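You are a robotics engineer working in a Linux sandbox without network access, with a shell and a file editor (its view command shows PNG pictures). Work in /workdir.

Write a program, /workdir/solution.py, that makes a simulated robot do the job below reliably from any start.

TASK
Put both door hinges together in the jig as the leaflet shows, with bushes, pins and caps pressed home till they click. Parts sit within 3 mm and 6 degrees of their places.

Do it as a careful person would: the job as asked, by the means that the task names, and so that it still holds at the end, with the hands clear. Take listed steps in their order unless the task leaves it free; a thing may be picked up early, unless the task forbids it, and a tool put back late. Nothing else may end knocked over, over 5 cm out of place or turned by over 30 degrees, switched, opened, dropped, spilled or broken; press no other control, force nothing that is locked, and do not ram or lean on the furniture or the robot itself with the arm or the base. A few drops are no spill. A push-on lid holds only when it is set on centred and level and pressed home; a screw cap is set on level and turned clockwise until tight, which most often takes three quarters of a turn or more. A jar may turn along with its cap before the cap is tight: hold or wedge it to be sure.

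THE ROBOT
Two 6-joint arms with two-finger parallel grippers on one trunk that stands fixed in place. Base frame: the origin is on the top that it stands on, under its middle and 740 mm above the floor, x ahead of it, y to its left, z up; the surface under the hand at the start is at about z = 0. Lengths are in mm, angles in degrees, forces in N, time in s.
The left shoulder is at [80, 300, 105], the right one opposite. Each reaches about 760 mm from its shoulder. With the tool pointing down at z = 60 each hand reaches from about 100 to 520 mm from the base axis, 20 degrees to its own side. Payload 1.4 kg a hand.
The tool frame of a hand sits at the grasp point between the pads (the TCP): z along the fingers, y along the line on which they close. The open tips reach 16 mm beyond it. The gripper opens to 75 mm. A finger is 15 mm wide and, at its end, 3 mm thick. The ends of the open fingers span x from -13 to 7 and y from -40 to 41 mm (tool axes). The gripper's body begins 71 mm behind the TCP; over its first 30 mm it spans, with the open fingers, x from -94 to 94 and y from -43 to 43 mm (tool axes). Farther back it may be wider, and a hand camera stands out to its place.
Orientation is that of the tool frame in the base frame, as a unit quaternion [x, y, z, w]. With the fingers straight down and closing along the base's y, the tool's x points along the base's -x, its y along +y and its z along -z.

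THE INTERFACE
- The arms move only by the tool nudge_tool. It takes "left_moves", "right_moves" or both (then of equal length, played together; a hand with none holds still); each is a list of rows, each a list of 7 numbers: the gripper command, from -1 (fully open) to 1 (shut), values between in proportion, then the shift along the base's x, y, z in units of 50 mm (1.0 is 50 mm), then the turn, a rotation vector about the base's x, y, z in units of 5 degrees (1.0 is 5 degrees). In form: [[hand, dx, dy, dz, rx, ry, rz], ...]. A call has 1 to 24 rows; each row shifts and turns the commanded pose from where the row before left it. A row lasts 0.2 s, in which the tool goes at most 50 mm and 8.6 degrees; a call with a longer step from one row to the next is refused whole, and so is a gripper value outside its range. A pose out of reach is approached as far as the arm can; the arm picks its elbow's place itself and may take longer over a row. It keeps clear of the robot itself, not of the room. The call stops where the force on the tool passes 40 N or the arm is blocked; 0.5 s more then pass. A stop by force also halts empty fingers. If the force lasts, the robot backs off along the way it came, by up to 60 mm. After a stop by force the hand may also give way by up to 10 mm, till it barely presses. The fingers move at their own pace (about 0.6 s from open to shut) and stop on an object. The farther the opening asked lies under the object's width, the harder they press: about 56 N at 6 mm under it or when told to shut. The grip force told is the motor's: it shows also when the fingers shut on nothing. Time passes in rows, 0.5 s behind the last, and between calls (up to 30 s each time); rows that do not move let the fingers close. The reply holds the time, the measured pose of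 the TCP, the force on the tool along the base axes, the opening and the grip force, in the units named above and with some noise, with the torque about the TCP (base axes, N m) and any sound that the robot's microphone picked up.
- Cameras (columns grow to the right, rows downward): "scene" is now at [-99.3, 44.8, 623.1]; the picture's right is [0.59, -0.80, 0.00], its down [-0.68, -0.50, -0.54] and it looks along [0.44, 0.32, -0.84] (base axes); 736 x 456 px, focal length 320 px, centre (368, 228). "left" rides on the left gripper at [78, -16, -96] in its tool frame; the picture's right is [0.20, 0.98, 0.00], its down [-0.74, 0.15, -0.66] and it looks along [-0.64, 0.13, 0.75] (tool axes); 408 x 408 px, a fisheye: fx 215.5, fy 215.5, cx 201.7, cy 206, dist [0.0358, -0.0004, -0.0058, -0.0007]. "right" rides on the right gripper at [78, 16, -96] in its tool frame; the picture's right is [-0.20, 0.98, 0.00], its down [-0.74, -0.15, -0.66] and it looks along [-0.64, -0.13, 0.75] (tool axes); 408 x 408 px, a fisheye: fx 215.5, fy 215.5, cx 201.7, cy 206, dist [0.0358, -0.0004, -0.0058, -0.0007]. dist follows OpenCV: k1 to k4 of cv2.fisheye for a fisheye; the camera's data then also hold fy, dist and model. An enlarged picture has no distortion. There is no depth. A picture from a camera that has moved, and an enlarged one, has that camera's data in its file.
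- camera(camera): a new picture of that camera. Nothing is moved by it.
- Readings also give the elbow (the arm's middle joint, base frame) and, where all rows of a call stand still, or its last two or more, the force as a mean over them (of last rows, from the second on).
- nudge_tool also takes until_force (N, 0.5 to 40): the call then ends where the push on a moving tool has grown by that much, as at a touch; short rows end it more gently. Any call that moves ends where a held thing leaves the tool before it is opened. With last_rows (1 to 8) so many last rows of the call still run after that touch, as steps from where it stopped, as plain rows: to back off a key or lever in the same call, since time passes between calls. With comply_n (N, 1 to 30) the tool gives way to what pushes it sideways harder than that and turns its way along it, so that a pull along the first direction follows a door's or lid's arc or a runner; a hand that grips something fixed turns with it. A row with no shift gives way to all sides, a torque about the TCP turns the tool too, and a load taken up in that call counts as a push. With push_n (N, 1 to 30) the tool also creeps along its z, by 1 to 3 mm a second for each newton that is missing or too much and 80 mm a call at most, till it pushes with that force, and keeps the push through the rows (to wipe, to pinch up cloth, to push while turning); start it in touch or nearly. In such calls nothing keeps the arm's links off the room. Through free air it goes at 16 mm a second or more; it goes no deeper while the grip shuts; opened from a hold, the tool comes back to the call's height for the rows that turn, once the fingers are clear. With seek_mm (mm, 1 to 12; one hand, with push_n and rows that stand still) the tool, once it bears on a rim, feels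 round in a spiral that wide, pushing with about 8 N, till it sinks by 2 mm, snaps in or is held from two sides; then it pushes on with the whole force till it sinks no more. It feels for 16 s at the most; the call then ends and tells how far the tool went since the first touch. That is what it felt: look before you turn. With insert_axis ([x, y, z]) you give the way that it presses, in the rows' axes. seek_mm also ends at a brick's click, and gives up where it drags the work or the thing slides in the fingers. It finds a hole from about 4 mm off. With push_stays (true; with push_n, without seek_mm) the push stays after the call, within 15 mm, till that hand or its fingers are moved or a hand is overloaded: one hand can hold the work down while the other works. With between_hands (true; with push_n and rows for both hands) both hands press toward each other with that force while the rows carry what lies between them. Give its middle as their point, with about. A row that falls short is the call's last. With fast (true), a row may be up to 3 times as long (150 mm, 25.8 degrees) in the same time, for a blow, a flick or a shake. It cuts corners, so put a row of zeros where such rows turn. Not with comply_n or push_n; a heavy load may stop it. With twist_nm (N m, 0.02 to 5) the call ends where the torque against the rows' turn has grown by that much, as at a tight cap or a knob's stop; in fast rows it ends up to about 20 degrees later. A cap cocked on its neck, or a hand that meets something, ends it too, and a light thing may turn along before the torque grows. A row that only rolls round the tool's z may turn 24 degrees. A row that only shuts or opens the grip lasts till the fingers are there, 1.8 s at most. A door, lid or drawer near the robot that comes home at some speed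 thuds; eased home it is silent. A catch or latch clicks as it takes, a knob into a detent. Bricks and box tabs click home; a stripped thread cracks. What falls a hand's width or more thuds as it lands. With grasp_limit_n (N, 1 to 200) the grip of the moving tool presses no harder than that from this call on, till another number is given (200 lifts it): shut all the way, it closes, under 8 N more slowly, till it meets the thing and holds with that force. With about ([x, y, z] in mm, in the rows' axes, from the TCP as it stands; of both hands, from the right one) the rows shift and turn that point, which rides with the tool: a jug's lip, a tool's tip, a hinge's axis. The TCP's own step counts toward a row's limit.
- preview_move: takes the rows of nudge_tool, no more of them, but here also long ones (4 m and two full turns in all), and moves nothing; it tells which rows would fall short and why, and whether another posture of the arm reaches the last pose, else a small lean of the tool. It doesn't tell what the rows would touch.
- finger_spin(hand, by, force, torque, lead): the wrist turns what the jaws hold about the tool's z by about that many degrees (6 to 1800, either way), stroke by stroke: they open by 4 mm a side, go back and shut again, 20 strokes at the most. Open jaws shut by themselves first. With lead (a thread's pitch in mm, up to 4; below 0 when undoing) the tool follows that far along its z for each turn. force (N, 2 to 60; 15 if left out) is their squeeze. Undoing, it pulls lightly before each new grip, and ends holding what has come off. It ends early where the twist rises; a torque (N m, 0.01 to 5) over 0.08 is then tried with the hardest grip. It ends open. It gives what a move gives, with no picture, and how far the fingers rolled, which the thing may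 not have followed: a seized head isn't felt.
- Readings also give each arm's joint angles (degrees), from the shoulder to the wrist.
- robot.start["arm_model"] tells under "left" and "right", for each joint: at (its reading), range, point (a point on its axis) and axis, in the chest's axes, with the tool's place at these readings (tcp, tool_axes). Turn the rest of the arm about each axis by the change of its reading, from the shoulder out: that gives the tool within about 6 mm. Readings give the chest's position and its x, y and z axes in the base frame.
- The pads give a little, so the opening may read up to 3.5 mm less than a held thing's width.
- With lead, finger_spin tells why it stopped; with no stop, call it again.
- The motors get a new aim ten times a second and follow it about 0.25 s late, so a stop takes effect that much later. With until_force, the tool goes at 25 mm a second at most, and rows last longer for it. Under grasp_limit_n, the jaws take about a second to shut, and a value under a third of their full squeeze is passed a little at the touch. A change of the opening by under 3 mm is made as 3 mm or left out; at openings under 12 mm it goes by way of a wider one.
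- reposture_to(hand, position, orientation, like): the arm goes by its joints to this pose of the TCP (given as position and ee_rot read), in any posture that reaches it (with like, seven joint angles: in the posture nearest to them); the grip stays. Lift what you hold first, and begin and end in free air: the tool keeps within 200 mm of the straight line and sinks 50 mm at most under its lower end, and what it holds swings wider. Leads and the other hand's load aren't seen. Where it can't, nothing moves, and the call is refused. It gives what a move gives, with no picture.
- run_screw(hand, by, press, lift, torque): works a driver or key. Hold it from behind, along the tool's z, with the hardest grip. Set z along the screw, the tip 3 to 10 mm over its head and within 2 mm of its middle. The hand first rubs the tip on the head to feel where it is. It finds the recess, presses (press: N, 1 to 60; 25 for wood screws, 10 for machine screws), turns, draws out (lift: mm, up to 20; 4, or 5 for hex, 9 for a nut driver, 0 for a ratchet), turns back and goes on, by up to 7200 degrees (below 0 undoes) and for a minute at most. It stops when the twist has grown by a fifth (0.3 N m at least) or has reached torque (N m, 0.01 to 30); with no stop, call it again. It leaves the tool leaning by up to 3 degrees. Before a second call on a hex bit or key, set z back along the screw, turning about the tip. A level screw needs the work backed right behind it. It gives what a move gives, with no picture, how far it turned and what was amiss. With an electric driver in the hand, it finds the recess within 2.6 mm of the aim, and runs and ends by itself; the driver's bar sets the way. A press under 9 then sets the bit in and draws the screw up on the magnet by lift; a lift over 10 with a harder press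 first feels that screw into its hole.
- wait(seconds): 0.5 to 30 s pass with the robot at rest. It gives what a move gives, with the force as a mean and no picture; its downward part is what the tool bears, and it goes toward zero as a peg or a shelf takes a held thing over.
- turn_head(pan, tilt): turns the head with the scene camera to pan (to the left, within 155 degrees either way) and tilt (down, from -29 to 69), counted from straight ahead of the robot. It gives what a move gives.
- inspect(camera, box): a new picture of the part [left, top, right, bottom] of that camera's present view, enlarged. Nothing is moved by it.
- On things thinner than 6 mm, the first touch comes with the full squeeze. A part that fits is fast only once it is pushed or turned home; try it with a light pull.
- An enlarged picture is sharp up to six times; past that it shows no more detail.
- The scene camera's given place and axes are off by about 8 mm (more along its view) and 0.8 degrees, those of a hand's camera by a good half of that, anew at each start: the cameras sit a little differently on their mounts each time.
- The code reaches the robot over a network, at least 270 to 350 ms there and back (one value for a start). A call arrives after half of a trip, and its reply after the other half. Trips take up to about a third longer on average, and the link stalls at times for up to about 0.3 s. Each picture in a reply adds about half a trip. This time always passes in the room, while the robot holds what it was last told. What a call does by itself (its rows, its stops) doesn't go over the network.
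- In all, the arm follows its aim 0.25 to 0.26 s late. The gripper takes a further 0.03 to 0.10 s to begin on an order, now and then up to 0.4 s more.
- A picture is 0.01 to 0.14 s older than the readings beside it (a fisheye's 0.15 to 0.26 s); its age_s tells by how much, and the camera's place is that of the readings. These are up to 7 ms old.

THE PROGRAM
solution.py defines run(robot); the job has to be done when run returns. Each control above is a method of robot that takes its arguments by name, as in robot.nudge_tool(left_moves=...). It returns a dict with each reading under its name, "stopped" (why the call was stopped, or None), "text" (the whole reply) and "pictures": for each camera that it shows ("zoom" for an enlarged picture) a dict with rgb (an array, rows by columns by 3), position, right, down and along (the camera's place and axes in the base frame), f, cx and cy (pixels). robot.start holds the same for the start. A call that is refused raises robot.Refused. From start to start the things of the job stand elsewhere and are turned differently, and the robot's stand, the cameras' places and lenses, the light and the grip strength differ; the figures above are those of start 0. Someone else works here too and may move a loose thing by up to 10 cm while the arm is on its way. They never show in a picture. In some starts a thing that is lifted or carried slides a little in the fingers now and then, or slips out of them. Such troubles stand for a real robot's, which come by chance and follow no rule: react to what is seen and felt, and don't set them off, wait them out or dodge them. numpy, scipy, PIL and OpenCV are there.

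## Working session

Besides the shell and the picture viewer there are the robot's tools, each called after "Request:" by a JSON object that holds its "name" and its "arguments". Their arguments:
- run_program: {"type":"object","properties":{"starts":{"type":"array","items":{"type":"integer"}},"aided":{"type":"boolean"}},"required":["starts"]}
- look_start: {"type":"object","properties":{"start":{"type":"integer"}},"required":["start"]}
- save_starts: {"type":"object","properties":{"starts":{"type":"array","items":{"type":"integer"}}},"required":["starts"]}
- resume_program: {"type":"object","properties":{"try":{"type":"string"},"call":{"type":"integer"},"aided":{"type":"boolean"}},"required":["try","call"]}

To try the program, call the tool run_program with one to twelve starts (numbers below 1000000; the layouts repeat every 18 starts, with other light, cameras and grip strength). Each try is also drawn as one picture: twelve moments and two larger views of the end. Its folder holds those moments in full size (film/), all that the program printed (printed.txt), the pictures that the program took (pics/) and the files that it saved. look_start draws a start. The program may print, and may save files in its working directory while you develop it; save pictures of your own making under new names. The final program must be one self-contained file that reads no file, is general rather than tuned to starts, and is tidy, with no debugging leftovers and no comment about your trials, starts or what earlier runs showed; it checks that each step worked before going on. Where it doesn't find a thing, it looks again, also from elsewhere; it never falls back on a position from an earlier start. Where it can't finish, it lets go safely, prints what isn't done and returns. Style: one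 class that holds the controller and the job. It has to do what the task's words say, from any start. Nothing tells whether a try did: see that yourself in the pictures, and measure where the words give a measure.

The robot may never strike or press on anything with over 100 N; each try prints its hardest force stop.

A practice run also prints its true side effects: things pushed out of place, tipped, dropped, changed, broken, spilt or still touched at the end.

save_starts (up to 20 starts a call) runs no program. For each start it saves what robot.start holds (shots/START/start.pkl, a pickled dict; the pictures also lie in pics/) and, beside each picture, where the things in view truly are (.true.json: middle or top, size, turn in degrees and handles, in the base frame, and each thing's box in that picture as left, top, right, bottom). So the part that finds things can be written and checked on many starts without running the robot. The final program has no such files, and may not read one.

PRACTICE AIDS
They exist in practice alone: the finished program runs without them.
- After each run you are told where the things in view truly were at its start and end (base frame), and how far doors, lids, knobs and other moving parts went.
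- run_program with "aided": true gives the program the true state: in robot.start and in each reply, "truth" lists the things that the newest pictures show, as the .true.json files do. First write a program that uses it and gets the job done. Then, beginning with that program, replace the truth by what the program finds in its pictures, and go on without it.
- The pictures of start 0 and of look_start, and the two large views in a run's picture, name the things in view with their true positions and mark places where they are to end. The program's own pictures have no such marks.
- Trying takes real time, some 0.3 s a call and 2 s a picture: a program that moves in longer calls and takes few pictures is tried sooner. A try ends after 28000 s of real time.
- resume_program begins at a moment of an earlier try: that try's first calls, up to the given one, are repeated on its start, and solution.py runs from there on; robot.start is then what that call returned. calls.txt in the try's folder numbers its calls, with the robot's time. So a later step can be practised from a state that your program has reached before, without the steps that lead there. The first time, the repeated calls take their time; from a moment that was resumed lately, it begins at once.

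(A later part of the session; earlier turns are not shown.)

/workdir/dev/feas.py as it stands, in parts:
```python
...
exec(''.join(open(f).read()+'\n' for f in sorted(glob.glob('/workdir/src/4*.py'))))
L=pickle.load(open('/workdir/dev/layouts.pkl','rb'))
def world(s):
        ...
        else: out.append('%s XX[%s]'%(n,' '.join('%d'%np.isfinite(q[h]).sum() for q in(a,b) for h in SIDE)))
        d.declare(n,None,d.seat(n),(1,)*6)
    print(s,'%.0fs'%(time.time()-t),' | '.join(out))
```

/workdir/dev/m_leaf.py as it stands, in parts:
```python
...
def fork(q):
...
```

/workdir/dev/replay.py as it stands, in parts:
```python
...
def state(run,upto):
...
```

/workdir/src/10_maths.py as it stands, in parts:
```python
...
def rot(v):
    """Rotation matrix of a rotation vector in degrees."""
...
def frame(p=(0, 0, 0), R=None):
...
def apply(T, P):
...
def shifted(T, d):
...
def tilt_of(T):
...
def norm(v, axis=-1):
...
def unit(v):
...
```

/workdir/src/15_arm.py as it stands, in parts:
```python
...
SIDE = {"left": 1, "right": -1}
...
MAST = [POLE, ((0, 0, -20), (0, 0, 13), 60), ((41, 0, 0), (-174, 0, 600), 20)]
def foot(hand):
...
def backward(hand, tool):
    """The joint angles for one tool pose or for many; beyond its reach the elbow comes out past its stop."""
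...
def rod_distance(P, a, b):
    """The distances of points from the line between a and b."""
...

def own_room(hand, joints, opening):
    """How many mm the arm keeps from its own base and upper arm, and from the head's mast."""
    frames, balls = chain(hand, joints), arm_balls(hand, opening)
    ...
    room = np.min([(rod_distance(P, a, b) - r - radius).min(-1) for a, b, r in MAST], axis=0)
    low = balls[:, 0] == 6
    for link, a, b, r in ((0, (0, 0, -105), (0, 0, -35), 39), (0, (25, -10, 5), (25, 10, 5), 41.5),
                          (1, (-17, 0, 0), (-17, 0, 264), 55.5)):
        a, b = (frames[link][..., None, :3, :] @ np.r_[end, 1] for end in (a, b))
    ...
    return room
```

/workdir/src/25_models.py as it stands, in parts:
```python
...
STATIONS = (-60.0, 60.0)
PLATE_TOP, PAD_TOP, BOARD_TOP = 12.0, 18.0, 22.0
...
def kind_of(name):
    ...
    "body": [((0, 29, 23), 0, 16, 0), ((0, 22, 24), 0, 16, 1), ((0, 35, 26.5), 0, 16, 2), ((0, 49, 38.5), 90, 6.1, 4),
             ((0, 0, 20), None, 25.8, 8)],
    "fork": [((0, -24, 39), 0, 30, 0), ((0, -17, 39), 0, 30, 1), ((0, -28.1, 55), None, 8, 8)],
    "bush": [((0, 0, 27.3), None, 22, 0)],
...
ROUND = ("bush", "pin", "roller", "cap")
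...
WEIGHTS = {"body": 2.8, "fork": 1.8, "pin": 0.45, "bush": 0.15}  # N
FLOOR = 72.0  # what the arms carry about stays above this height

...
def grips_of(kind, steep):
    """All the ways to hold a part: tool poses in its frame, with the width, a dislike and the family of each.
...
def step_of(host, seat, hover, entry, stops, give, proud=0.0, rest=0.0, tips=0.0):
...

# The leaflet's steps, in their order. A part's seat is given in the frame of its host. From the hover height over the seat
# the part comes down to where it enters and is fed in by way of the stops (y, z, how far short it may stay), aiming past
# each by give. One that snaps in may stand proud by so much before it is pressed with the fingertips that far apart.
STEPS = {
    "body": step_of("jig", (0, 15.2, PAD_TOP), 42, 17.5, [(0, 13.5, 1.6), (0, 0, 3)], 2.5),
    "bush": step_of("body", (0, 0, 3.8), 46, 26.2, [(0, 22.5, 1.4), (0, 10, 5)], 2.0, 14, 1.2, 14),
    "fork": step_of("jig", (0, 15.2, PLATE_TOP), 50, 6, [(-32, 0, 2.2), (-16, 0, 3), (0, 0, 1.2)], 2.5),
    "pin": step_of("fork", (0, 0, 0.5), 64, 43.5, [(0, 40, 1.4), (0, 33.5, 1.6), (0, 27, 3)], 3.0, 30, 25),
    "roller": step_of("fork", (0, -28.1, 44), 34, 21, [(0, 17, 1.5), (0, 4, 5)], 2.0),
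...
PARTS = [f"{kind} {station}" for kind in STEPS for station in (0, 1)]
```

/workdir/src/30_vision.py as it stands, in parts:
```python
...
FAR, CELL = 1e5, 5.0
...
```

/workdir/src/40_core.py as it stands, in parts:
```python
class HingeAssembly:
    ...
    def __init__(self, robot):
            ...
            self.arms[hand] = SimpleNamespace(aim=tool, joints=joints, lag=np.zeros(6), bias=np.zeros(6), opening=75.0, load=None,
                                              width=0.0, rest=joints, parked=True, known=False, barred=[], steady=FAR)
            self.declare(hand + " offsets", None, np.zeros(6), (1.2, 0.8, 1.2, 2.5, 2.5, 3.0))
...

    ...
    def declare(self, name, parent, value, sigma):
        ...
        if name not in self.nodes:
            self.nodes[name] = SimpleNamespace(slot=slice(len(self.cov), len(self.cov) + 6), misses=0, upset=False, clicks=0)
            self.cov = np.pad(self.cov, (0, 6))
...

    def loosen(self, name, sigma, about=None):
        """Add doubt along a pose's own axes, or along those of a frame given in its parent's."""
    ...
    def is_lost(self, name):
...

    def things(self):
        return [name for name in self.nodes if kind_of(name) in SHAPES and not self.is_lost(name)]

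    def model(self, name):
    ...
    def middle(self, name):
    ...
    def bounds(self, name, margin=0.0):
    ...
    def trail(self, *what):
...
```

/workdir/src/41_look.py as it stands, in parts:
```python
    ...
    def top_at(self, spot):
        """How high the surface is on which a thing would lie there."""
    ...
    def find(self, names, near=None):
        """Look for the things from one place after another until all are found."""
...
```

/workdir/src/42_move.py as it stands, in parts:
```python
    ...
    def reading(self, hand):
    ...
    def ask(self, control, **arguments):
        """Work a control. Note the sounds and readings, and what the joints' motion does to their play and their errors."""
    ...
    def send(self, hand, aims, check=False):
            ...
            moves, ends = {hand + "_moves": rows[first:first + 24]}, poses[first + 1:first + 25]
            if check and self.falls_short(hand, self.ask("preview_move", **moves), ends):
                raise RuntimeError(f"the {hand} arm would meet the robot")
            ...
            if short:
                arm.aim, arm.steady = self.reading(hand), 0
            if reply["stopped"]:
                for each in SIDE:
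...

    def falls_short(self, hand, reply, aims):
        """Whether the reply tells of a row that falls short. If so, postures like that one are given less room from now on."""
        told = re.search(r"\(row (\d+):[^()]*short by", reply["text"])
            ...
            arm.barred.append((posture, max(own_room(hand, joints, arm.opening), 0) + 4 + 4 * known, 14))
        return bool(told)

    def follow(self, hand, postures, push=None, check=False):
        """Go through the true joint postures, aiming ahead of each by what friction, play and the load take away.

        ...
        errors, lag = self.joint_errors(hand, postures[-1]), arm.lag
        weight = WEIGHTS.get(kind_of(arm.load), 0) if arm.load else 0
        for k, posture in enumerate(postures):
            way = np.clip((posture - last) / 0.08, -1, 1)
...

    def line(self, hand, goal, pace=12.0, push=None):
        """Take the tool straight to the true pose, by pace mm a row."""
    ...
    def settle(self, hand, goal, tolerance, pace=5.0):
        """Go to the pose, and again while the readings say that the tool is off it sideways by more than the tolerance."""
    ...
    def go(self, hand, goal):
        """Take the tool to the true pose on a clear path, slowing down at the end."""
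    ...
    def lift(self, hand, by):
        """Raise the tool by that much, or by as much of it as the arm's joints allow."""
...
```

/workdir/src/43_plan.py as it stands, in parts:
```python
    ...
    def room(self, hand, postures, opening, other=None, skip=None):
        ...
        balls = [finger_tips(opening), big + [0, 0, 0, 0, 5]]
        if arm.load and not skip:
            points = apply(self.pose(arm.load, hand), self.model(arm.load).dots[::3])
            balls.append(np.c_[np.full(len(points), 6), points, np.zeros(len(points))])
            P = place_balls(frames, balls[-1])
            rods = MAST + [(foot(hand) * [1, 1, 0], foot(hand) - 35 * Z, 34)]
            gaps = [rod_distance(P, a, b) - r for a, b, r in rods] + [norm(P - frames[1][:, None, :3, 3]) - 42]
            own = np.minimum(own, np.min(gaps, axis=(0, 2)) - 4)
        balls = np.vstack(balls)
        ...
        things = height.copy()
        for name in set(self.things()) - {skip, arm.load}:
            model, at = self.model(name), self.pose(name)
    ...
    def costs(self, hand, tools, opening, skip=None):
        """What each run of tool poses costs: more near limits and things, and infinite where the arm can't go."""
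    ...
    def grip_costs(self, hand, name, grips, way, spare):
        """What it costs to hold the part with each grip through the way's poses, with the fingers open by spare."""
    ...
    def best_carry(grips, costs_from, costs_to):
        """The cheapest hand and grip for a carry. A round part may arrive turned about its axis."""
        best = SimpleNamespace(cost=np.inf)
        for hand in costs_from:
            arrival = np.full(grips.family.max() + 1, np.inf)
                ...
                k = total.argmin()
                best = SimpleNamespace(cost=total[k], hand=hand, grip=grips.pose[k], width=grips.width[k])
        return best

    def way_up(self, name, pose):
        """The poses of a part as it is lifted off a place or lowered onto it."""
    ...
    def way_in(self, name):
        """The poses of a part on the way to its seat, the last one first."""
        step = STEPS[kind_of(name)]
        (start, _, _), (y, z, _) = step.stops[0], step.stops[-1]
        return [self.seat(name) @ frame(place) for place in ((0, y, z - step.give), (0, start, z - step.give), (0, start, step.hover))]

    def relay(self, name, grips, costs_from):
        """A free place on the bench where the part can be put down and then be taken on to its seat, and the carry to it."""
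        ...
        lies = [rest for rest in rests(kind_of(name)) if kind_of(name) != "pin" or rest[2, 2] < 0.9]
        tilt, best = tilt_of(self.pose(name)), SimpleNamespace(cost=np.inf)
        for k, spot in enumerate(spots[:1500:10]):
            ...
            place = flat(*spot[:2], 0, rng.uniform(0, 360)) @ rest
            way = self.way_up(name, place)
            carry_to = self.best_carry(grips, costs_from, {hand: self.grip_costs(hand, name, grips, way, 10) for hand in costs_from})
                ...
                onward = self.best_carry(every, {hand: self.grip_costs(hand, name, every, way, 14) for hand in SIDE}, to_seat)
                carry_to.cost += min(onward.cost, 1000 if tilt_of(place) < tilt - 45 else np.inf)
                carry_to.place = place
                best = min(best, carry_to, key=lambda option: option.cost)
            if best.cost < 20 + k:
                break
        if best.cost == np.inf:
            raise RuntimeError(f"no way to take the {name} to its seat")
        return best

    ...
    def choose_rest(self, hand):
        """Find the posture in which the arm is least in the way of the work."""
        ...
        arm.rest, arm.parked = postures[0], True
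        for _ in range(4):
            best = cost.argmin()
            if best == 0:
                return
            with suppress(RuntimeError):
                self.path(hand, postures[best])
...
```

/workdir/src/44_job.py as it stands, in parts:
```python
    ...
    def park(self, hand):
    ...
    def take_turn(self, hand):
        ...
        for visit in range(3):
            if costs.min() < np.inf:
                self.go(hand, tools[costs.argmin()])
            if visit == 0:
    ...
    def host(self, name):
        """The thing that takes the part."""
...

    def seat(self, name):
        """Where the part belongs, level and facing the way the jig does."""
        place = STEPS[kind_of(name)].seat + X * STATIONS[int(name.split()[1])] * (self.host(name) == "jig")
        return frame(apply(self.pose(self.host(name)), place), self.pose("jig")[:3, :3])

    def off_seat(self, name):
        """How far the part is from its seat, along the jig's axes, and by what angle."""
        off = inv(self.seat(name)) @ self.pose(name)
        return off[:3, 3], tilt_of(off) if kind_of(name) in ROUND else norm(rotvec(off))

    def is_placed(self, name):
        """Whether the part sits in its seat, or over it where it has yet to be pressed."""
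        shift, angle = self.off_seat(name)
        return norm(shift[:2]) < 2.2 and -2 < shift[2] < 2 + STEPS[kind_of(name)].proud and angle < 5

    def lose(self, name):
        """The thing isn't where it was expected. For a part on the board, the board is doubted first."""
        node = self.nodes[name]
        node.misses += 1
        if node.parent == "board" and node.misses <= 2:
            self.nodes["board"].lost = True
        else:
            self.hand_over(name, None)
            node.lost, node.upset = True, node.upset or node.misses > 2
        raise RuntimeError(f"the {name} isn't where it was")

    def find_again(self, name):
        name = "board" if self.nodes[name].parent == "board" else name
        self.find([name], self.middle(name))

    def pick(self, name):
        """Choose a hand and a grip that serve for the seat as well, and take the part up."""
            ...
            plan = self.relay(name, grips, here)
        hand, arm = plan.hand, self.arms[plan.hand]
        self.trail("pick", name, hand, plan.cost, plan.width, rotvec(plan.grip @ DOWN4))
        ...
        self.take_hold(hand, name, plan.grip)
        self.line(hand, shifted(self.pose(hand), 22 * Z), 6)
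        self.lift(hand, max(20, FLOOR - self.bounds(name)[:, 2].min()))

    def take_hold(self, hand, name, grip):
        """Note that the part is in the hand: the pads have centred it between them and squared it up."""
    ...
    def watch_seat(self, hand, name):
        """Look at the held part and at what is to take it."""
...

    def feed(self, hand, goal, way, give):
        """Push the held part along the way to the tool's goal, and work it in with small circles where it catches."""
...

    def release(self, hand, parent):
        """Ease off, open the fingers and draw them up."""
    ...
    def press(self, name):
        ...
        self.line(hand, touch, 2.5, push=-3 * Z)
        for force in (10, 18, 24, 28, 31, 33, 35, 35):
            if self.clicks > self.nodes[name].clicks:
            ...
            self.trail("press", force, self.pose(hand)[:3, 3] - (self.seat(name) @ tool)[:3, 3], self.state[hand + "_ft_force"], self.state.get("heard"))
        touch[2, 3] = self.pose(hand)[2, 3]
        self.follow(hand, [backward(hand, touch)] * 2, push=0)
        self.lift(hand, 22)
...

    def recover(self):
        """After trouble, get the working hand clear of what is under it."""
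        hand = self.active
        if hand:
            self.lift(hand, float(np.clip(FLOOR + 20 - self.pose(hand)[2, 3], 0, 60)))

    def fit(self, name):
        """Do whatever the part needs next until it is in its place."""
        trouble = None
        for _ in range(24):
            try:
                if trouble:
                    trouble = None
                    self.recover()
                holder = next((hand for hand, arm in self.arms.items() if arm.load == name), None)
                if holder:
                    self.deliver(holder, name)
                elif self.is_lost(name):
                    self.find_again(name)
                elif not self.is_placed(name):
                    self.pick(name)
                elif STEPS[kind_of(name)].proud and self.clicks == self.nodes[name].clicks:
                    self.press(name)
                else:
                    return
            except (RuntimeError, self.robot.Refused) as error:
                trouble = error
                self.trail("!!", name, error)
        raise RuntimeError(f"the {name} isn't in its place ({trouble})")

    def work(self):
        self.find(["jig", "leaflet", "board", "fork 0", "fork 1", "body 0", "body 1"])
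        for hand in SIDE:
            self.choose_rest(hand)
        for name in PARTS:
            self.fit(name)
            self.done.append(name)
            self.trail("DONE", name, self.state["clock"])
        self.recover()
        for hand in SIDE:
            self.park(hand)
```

```bash
cd /workdir; cp -r src /tmp/src_before_across; python3 - <<'E'
def edit(path, *pairs):
    s=open(path).read()
    for a,b in pairs:
        assert s.count(a)==1,(path,a,s.count(a))
        s=s.replace(a,b)
    open(path,'w').write(s)

edit('src/15_arm.py',
('''def own_room(hand, joints, opening):
    """How many mm the arm keeps from its own base and upper arm, and from the head's mast."""''',
'''def foot_gap(P):
    """How far points lie outside the blocks that the arms stand on."""
    out = np.stack([np.abs(P[..., 0] - 60) - 36, np.abs(np.abs(P[..., 1]) - 300) - 100, P[..., 2] - 53], -1)
    return norm(out.clip(0)) + out.max(-1).clip(None, 0)


def own_room(hand, joints, opening):
    """How many mm the arm keeps from its own shoulder and upper arm, from both arms' feet and from the head's mast."""'''),
('''    low = balls[:, 0] == 6
''','''    low = balls[:, 0] == 6
    room = np.minimum(room, (foot_gap(P[..., low, :]) - radius[low]).min(-1) - 5)
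'''))

edit('src/25_models.py',
('''    "fork": step_of("jig", (0, 15.2, PLATE_TOP)''','''    "fork": step_of("body", (0, 15.2, PLATE_TOP)'''),
('''[(0, 13.5, 1.6), (0, 0, 3)], 2.5),''','''[(0, 13.5, 1.6), (0, 0, 7.5)], 2.5),'''),
('''A part's seat is given in the frame of its host. From the hover height over the seat
# the part comes down to where it enters and is fed in by way of the stops (y, z, how far short it may stay), aiming past
# each by give. One that snaps in may stand proud by so much before it is pressed with the fingertips that far apart.''',
'''A leaf's seat is given from its station, any other in the frame of the part's host.
# From the hover height over the seat the part comes down to where it enters and is fed in by way of the stops (y, z, how
# far short it may stay), aiming past each by give. One that snaps in may stand proud by so much, and likely rests at that
# height, before it is pressed with the fingertips that far apart.'''),
('''((0, 0, 20), None, 25.8, 8)],''','''((0, 0, 20), None, 25.8, 15)],'''),
('''((0, -28.1, 55), None, 8, 8)],''','''((0, -28.1, 55), None, 8, 25)],'''),
('''3.0, 30, 25),''','''3.0, 34, 25),'''),
)

edit('src/40_core.py',
('''misses=0, upset=False, clicks=0)''','''misses=0, tries=0, upset=False, clicks=0)'''),
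('''    def things(self):''','''    def riders(self, carrier):
        """All that moves with the carrier."""
        return [rider for name in self.things() if self.nodes[name].parent == carrier for rider in [name] + self.riders(name)]

    def things(self):'''))

edit('src/42_move.py',
('''            if check and self.falls_short(hand, self.ask("preview_move", **moves), ends):''','''            if check and self.falls_short(hand, self.ask("preview_move", **moves), ends):'''),
('''                arm.aim, arm.steady = self.reading(hand), 0
''','''                arm.aim, arm.steady = min(poses[first + short - 1:first + 25], key=lambda aim: norm((aim - self.reading(hand))[:3, 3])), 0
'''),
('''        """Whether the reply tells of a row that falls short. If so, postures like that one are given less room from now on."""''',
'''        """The number of the first row that falls short by the reply, or 0. Postures like that one get less room from now on."""'''),
('''        return bool(told)''','''        return min(int(told[1]), len(aims)) if told else 0'''),
('''        for _ in range(4):
            self.line(hand, goal, pace)
            miss = self.pose(hand)[:3, 3] - goal[:3, 3]
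            self.trail("settle", miss)
''','''        for attempt in range(4):
            self.line(hand, goal, pace)
            miss = self.pose(hand)[:3, 3] - goal[:3, 3]
            self.trail("settle", miss)
            if attempt and norm(miss) > 7:
                self.arms[hand].barred.append((backward(hand, goal), 100, 4))
                raise RuntimeError(f"the {hand} hand met something")
'''),
('''        weight = WEIGHTS.get(kind_of(arm.load), 0) if arm.load else 0
''','''        weight = sum(WEIGHTS.get(kind_of(name), 0) for name in self.riders(hand))
'''))

edit('src/43_plan.py',
('''        if arm.load and not skip:
            points = apply(self.pose(arm.load, hand), self.model(arm.load).dots[::3])
''','''        load = self.riders(hand)
        if load and not skip:
            points = np.vstack([apply(self.pose(name, hand), self.model(name).dots[::3]) for name in load])
'''),
('''            rods = MAST + [(foot(hand) * [1, 1, 0], foot(hand) - 35 * Z, 34)]
            gaps = [rod_distance(P, a, b) - r for a, b, r in rods] + [norm(P - frames[1][:, None, :3, 3]) - 42]
''','''            gaps = [rod_distance(P, a, b) - r for a, b, r in MAST] + [foot_gap(P), norm(P - frames[1][:, None, :3, 3]) - 42]
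'''),
('''set(self.things()) - {skip, arm.load}:''','''set(self.things()) - {skip, *load}:'''),
('''        (start, _, _), (y, z, _) = step.stops[0], step.stops[-1]
''','''        if kind_of(name) == "fork" and self.has_entered(name):
            return [self.seat(name)]
        (start, _, _), (y, z, _) = step.stops[0], step.stops[-1]
'''))

s=open('src/44_job.py').read()
def between(a,b,new):
    global s
    i=s.index(a); j=s.index(b,i); s=s[:i]+new+s[j:]
between('    def seat(self, name):','    def off_seat','''    def seat(self, name):
        """Where the part belongs, level and facing the way the jig does."""
        jig, place = self.pose("jig"), STEPS[kind_of(name)].seat
        if kind_of(name) in ROUND:
            return frame(apply(self.pose(self.host(name)), place), jig[:3, :3])
        return jig @ frame(place + X * STATIONS[int(name.split()[1])])

''')
between('    def is_placed(self, name):','    def lose','''    def is_placed(self, name):
        """Whether the part sits in its seat, or over it where it has yet to be pressed. A body comes down with its fork."""
        shift, angle = self.off_seat(name)
        if kind_of(name) == "body" and name.replace("body", "fork") in self.riders(name):
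            return norm(shift[:2]) < 4 and shift[2] < 9 and angle < 10
        return norm(shift[:2]) < 2.2 and -2 < shift[2] < 2 + STEPS[kind_of(name)].proud and angle < 5

    def has_entered(self, name):
        """Whether the part is so far into or onto its host that lifting it might lift that too."""
        shift, angle = self.off_seat(name)
        if kind_of(name) == "fork":
            return norm(self.pose(name, self.host(name))[:3, 3]) < 26 and shift[2] < 10 and angle < 25
        return kind_of(name) == "pin" and norm(shift[:2]) < 3 and shift[2] < 32

    def foot_room(self, name, stop):
        """How far the part keeps from the arms' feet at that stop on its way in."""
        y, z, _ = STEPS[kind_of(name)].stops[stop]
        return foot_gap(apply(self.seat(name) @ frame((0, y, z)), self.model(name).dots)).min()

''')
between('    def pick(self, name):','        hand, arm = plan.hand','''    def pick(self, name, aside):
        """Choose a hand and a grip that serve for the seat as well, or else for a place to regrip at, and take the part up."""
        kind, pose = kind_of(name), self.pose(name)
        for steep in (False, True):
            grips = grips_of(kind, steep)
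            here = {hand: self.grip_costs(hand, name, grips, self.way_up(name, pose), 14) for hand in SIDE}
            plan = self.best_carry(grips, here, {hand: self.grip_costs(hand, name, grips, self.way_in(name), 7) for hand in SIDE})
            if plan.cost < DEAR and not aside:
                break
        else:
            plan.cost += aside * FAR
            plan = plan if self.has_entered(name) else min(plan, self.relay(name, grips, here), key=lambda option: option.cost)
        if plan.cost >= FAR:
            raise RuntimeError(f"no way to take the {name} to its seat")
''')
between('''        self.line(hand, shifted(self.pose(hand), 22 * Z), 6)''','    def take_hold','''        arm.aside = plan.place is not None
        if kind == "fork" and self.has_entered(name):
            return self.slide_home(hand, name)
        self.line(hand, shifted(self.pose(hand), 22 * Z), 6)
        self.lift(hand, max(20, FLOOR - self.bounds(name)[:, 2].min()))

''')
between('''        if costs.min() < np.inf:
            return self.install''','        way = self.way_up(name, place)','''        if costs.min() < np.inf and not self.arms[hand].aside:
            return self.install(hand, name, turns[costs.argmin()])
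        place = self.relay(name, grips, {hand: 0 * count}).place
        if place is None:
            self.arms[hand].aside = False
            raise RuntimeError(f"no place to put the {name} down")
''')
between('    def feed(self','    def release','''    def feed(self, hand, goal, way, give, short):
        """Push the held part along the way to the tool's goal, and work it in with small circles where it catches.

        Tells whether it got there, or no more than so much short of it."""
        beyond = shifted(goal, give * way)
        self.line(hand, beyond, 2.5, push=0)
        u = unit(np.cross(way, (1, 1, 1) - way * sum(way)))
        for radius in (1.2, 2.4, 3.6, 0):
            lag = (goal[:3, 3] - self.pose(hand)[:3, 3]) @ way
            self.trail("feed", radius, "lag %.1f" % lag, self.pose(hand)[:3, 3] - goal[:3, 3], self.state[hand + "_ft_force"])
            if lag < short or not radius:
                return lag < short
            circle = [radius * rot(way * angle) @ u for angle in range(0, 450, 45)] + [np.zeros(3)]
            self.follow(hand, backward(hand, np.array([shifted(beyond, step) for step in circle])), push=0)

    def install(self, hand, name, turn):
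        """Line the held part up over its seat, feed it in and let go. Each time it catches, the aim is spread a little wider."""
        step, node = STEPS[kind_of(name)], self.nodes[name]

        def tool_for(y, z):
            spread = rot(Z * 137 * node.tries) @ X * min(0.7 * np.sqrt(node.tries), 2) * (node.tries % 3 > 1) * (z >= step.stops[0][1])
            return self.seat(name) @ frame(spread * (1, kind_of(name) != "fork", 0) + (0, y, z)) @ turn @ self.pose(hand, name)

        start = step.stops[0][0]
        self.go(hand, tool_for(start, step.hover))
        self.watch_seat(hand, name)
        for _ in range(4):
            for _ in range(3):
                self.settle(hand, tool_for(start, step.entry + 3), 0.7)
                self.watch_seat(hand, name)
                if norm((tool_for(start, step.entry + 3) - self.pose(hand))[:2, 3]) < 0.8:
                    break
            node.clicks = self.clicks
            last = (start, step.entry + 3)
            for y, z, short in step.stops:
                way = self.seat(name)[:3, :3] @ unit(np.r_[0, y - last[0], z - last[1]])
                if not self.feed(hand, tool_for(y, z), way, step.give, short + 0.1 * min(node.tries, 8)):
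                    break
                last = (y, z)
            else:
                self.release(hand, self.host(name))
                return self.settle_in(hand, name)
            node.tries += 1
            if self.has_entered(name) and (kind_of(name) == "pin" or last != step.stops[0][:2] and self.off_seat(name)[0][1] > -4):
                break
            self.line(hand, shifted(self.pose(hand), self.seat(name)[:3, 1] * min(start - self.off_seat(name)[0][1], 0) * (start < 0)), 5)
            self.line(hand, tool_for(start, step.entry + 4), 5)
        raise RuntimeError(f"the {name} doesn't go in")

    def slide_home(self, hand, name):
        """Bring a held fork that is on its knuckle already down between the rails and up to its stop."""
        self.watch_seat(hand, name)
        shift, seat = self.off_seat(name)[0], self.seat(name)
        self.line(hand, seat @ frame(shift.clip((0, -FAR, 0), (0, -2, FAR))) @ self.pose(hand, name), 2.5, push=0)
        for place, way in (((0, min(shift[1], -2), 0), -Z), ((0, 0, 0), seat[:3, 1])):
            self.feed(hand, seat @ frame(place) @ self.pose(hand, name), way, 2.5, 1.2)
        self.release(hand, self.host(name))
        for part in (self.host(name), name):
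            self.settle_in(hand, part)

''')
between('''        for force in (10, 18''','''        touch[2, 3] = self.pose(hand)[2, 3]
        self.follow(hand, [backward(hand, touch)] * 2''','''        force = 10.0
        for _ in range(16):
            if self.clicks > self.nodes[name].clicks or self.state[hand + "_ft_force"][2] > 32:
                break
            touch[2, 3] = min(touch[2, 3], self.pose(hand)[2, 3])
            self.follow(hand, [backward(hand, touch)] * 3, push=-force * Z)
            self.trail("press", int(force), self.pose(hand)[:3, 3] - (self.seat(name) @ tool)[:3, 3], self.state[hand + "_ft_force"], self.state.get("heard"))
            force += 7 if force < 24 else 4 * (force < 28 or touch[2, 3] - self.pose(hand)[2, 3] < 2)
''')
s=s[:s.index('    def recover(self):')]+'''    def recover(self):
        """After trouble, get the working hand clear of what is under it. A part that has entered its host stays there."""
        hand = self.active
        if hand:
            name = self.arms[hand].load
            if name and self.has_entered(name):
                self.release(hand, self.host(name))
                self.loosen(name, (1, 1, 2, 1, 1, 1))
                self.inspect(hand, name)
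            self.lift(hand, float(np.clip(FLOOR + 20 - self.pose(hand)[2, 3], 0, 60)))

    def fit(self, name, aside=False):
        """Do whatever the part needs next until it is in its place or, with aside, out of the jig."""
        trouble = None
        for _ in range(24):
            try:
                if trouble:
                    trouble = None
                    self.recover()
                holder = next((hand for hand, arm in self.arms.items() if arm.load == name), None)
                if holder:
                    self.deliver(holder, name)
                elif self.is_lost(name):
                    self.find_again(name)
                elif aside and not self.top_at(self.middle(name)):
                    return
                elif aside or not self.is_placed(name):
                    self.pick(name, aside)
                elif STEPS[kind_of(name)].proud and self.clicks == self.nodes[name].clicks:
                    self.press(name)
                else:
                    return
            except (RuntimeError, self.robot.Refused) as error:
                trouble = error
                self.trail("!!", name, error)
        raise RuntimeError(f"the {name} isn't in its place ({trouble})")

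    def swap_stations(self):
        """From now on the leaves and bushes meant for one station are meant for the other."""
        swap = {f"{kind} {i}": f"{kind} {1 - i}" for kind in ("body", "bush", "fork") for i in (0, 1)}
        self.nodes = {swap.get(name, name): node for name, node in self.nodes.items()}
        for node in self.nodes.values():
            node.parent = swap.get(node.parent, node.parent)

    def lift_across(self, station):
        """Where an arm's foot bars the fork's slide, put the fork on at the other station and let the two bodies change places."""
        other = 1 - station
        self.fit(f"fork {other}")
        self.fit(f"body {station}", aside=True)
        self.swap_stations()
        self.fit(f"body {station}")
        self.loosen(f"fork {station}", (1, 3, 1, 2, 1, 2))
        self.inspect(self.active, f"fork {station}")
        self.fit(f"fork {station}")
        self.fit(f"body {other}")

    def work(self):
        self.find(["jig", "leaflet", "board", "fork 0", "fork 1", "body 0", "body 1"])
        for hand in SIDE:
            self.choose_rest(hand)
        for name in PARTS:
            for station in (0, 1):
                if name == "fork 0" and self.foot_room(f"fork {station}", 0) < 3:
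                    self.lift_across(station)
            self.fit(name)
            self.done.append(name)
            self.trail("DONE", name, self.state["clock"])
        self.recover()
        for hand in SIDE:
            self.park(hand)
'''
open('src/44_job.py','w').write(s)
edit('src/43_plan.py',
('''        best = SimpleNamespace(cost=np.inf)
        for hand in costs_from:''','''        best = SimpleNamespace(cost=np.inf, place=None)
        for hand in costs_from:'''),
('''grip=grips.pose[k], width=grips.width[k])''','''grip=grips.pose[k], width=grips.width[k], place=None)'''),
('''tilt_of(self.pose(name)), SimpleNamespace(cost=np.inf)''','''tilt_of(self.pose(name)), SimpleNamespace(cost=np.inf, place=None)'''),
('''        if best.cost == np.inf:
            raise RuntimeError(f"no way to take the {name} to its seat")
''',''),
('''carry_to.cost += min(onward.cost,''','''carry_to.cost += 8 + min(onward.cost,'''),
('''if best.cost < 20 + k:''','''if best.cost < 26 + k:'''))
edit('src/25_models.py',('''FLOOR = 72.0''','''DEAR = 26.0  # a carry that costs more than this is weighed against one with a regrip on the way
FLOOR = 72.0'''))
edit('src/40_core.py',('''width=0.0, rest=joints,''','''width=0.0, aside=False, rest=joints,'''))
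E
./mkx.sh x5.py; cd dev; sed -i "s/d.declare(n,None,d.seat(n),(1,)\*6)/d.declare(n,None,d.seat(n),(1,)*6); out[-1]+=' foot %.0f %.0f'%(d.foot_room(n,0),d.foot_room(n,-1)) if 'fork' in n else ''/; s/^L=pickle.load(open('\/workdir\/dev\/layouts.pkl','rb'))/&\nfor s_,j_ in {3:(159.3,-194.2,-45),10:(159.3,-194.2,-45),8:(124.8,-200,-90),12:(124.8,200,-90)}.items(): L[s_]['jig']=j_/" feas.py; python3 feas.py 3 10 8 12
```

```text
ok 1.0070216655731201
3 2s body0R p0 w6 c9 | body1R p25 w6 c24 | bush0R p5 w22 c6 | bush1R p5 w22 c6 | fork 0 XX[15 142 2 0] foot -13 14 | fork1R p5 w8 c34 foot 38 61 | pin0R p10 w18 c5 | pin1R p10 w18 c5 | roller0R p0 w24 c8 | roller1R p0 w24 c8 | cap0R p0 w16 c8 | cap1R p0 w16 c8
10 2s body0R p0 w6 c9 | body1R p25 w6 c25 | bush0R p5 w22 c6 | bush1R p5 w22 c6 | fork 0 XX[24 112 2 0] foot -13 14 | fork1L p40 w8 c45 foot 38 61 | pin0R p10 w18 c5 | pin1R p10 w18 c5 | roller0R p0 w24 c8 | roller1R p0 w24 c8 | cap0R p0 w16 c8 | cap1R p0 w16 c8
8 2s body0R p20 w16 c10 | body1R p25 w6 c17 | bush0R p5 w22 c6 | bush1R p10 w22 c13 | fork0R p0 w30 c7 foot 31 31 | fork 1 XX[133 120 0 0] foot -36 -6 | pin0R p5 w18 c5 | pin 1 XX[0 139 22 0] | roller0R p0 w24 c8 | roller 1 XX[0 51 0 0] | cap0R p0 w16 c10 | cap 1 XX[0 17 0 0]
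12 2s body0L p0 w6 c10 | body1L p20 w16 c10 | bush0L p10 w22 c15 | bush1R p10 w22 c7 | fork 0 XX[103 0 0 0] foot -36 -6 | fork1L p0 w30 c8 foot 31 31 | pin0R p35 w18 c19 | pin1R p15 w18 c7 | roller 0 XX[42 49 0 0] | roller1L p0 w24 c9 | cap 0 XX[17 17 0 0] | cap1L p0 w16 c9
```

```bash
cd /workdir; ls; ls src dev; wc -l src/*; cat mkx.sh; ls runs | tail -20
```

```text
base.py
dev
kin.py
mkx.sh
mont.py
pics
runs
shots
solution.py
src
src_old
start0
util.py
view
dev:
a_aim.py
a_fric.py
a_fric2.py
a_k.py
a_kin.py
a_self.py
c_find.py
cal.pkl
calls.py
feas.py
fing.pkl
jig.pkl
layouts.pkl
layouts.py
lib.py
m_body.py
m_fing.py
m_fork.py
m_jig.py
m_jig2.py
m_leaf.py
m_small.py
meas.py
mount.py
prev.py
prevfit.py
prevfit2.py
prevfit3.py
rec.py
replay.py
show.py
simplan.py
sum.py
t.py
t_find.py
t_found.py
t_pts.py
why.py
x1.py
x2.py
x3.py
x4.py
x5.py
x6.py
x_cal.py
xbase.py
xcore.py
xjob.py

src:
00_head.py
10_maths.py
15_arm.py
20_shapes.py
25_models.py
30_vision.py
40_core.py
41_look.py
42_move.py
43_plan.py
44_job.py
   12 src/00_head.py
   67 src/10_maths.py
  137 src/15_arm.py
   90 src/20_shapes.py
  179 src/25_models.py
  222 src/30_vision.py
  122 src/40_core.py
  216 src/41_look.py
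  131 src/42_move.py
  179 src/43_plan.py
  374 src/44_job.py
 1729 total
#!/bin/bash
# ./mkx.sh xN.py : dev build;  ./mkx.sh : final build
cd /workdir; (for f in src/[0-3]*.py; do cat $f; echo; echo; done; for f in src/4*.py; do cat $f; echo; done) > solution.py
if [ -n "$1" ]; then cat dev/xcore.py dev/$1 dev/rec.py >> solution.py; fi
python3 -c "
import time;t=time.time();exec(open('solution.py').read());print('ok',time.time()-t)"
020_start1
021_start0
021_start1
022_start1
022_start2
022_start3
022_start4
022_start5
022_start6
023_start10
023_start2
023_start3
023_start4
023_start6
023_start7
023_start8
023_start9
024_start10
025_start0
026_start0
```

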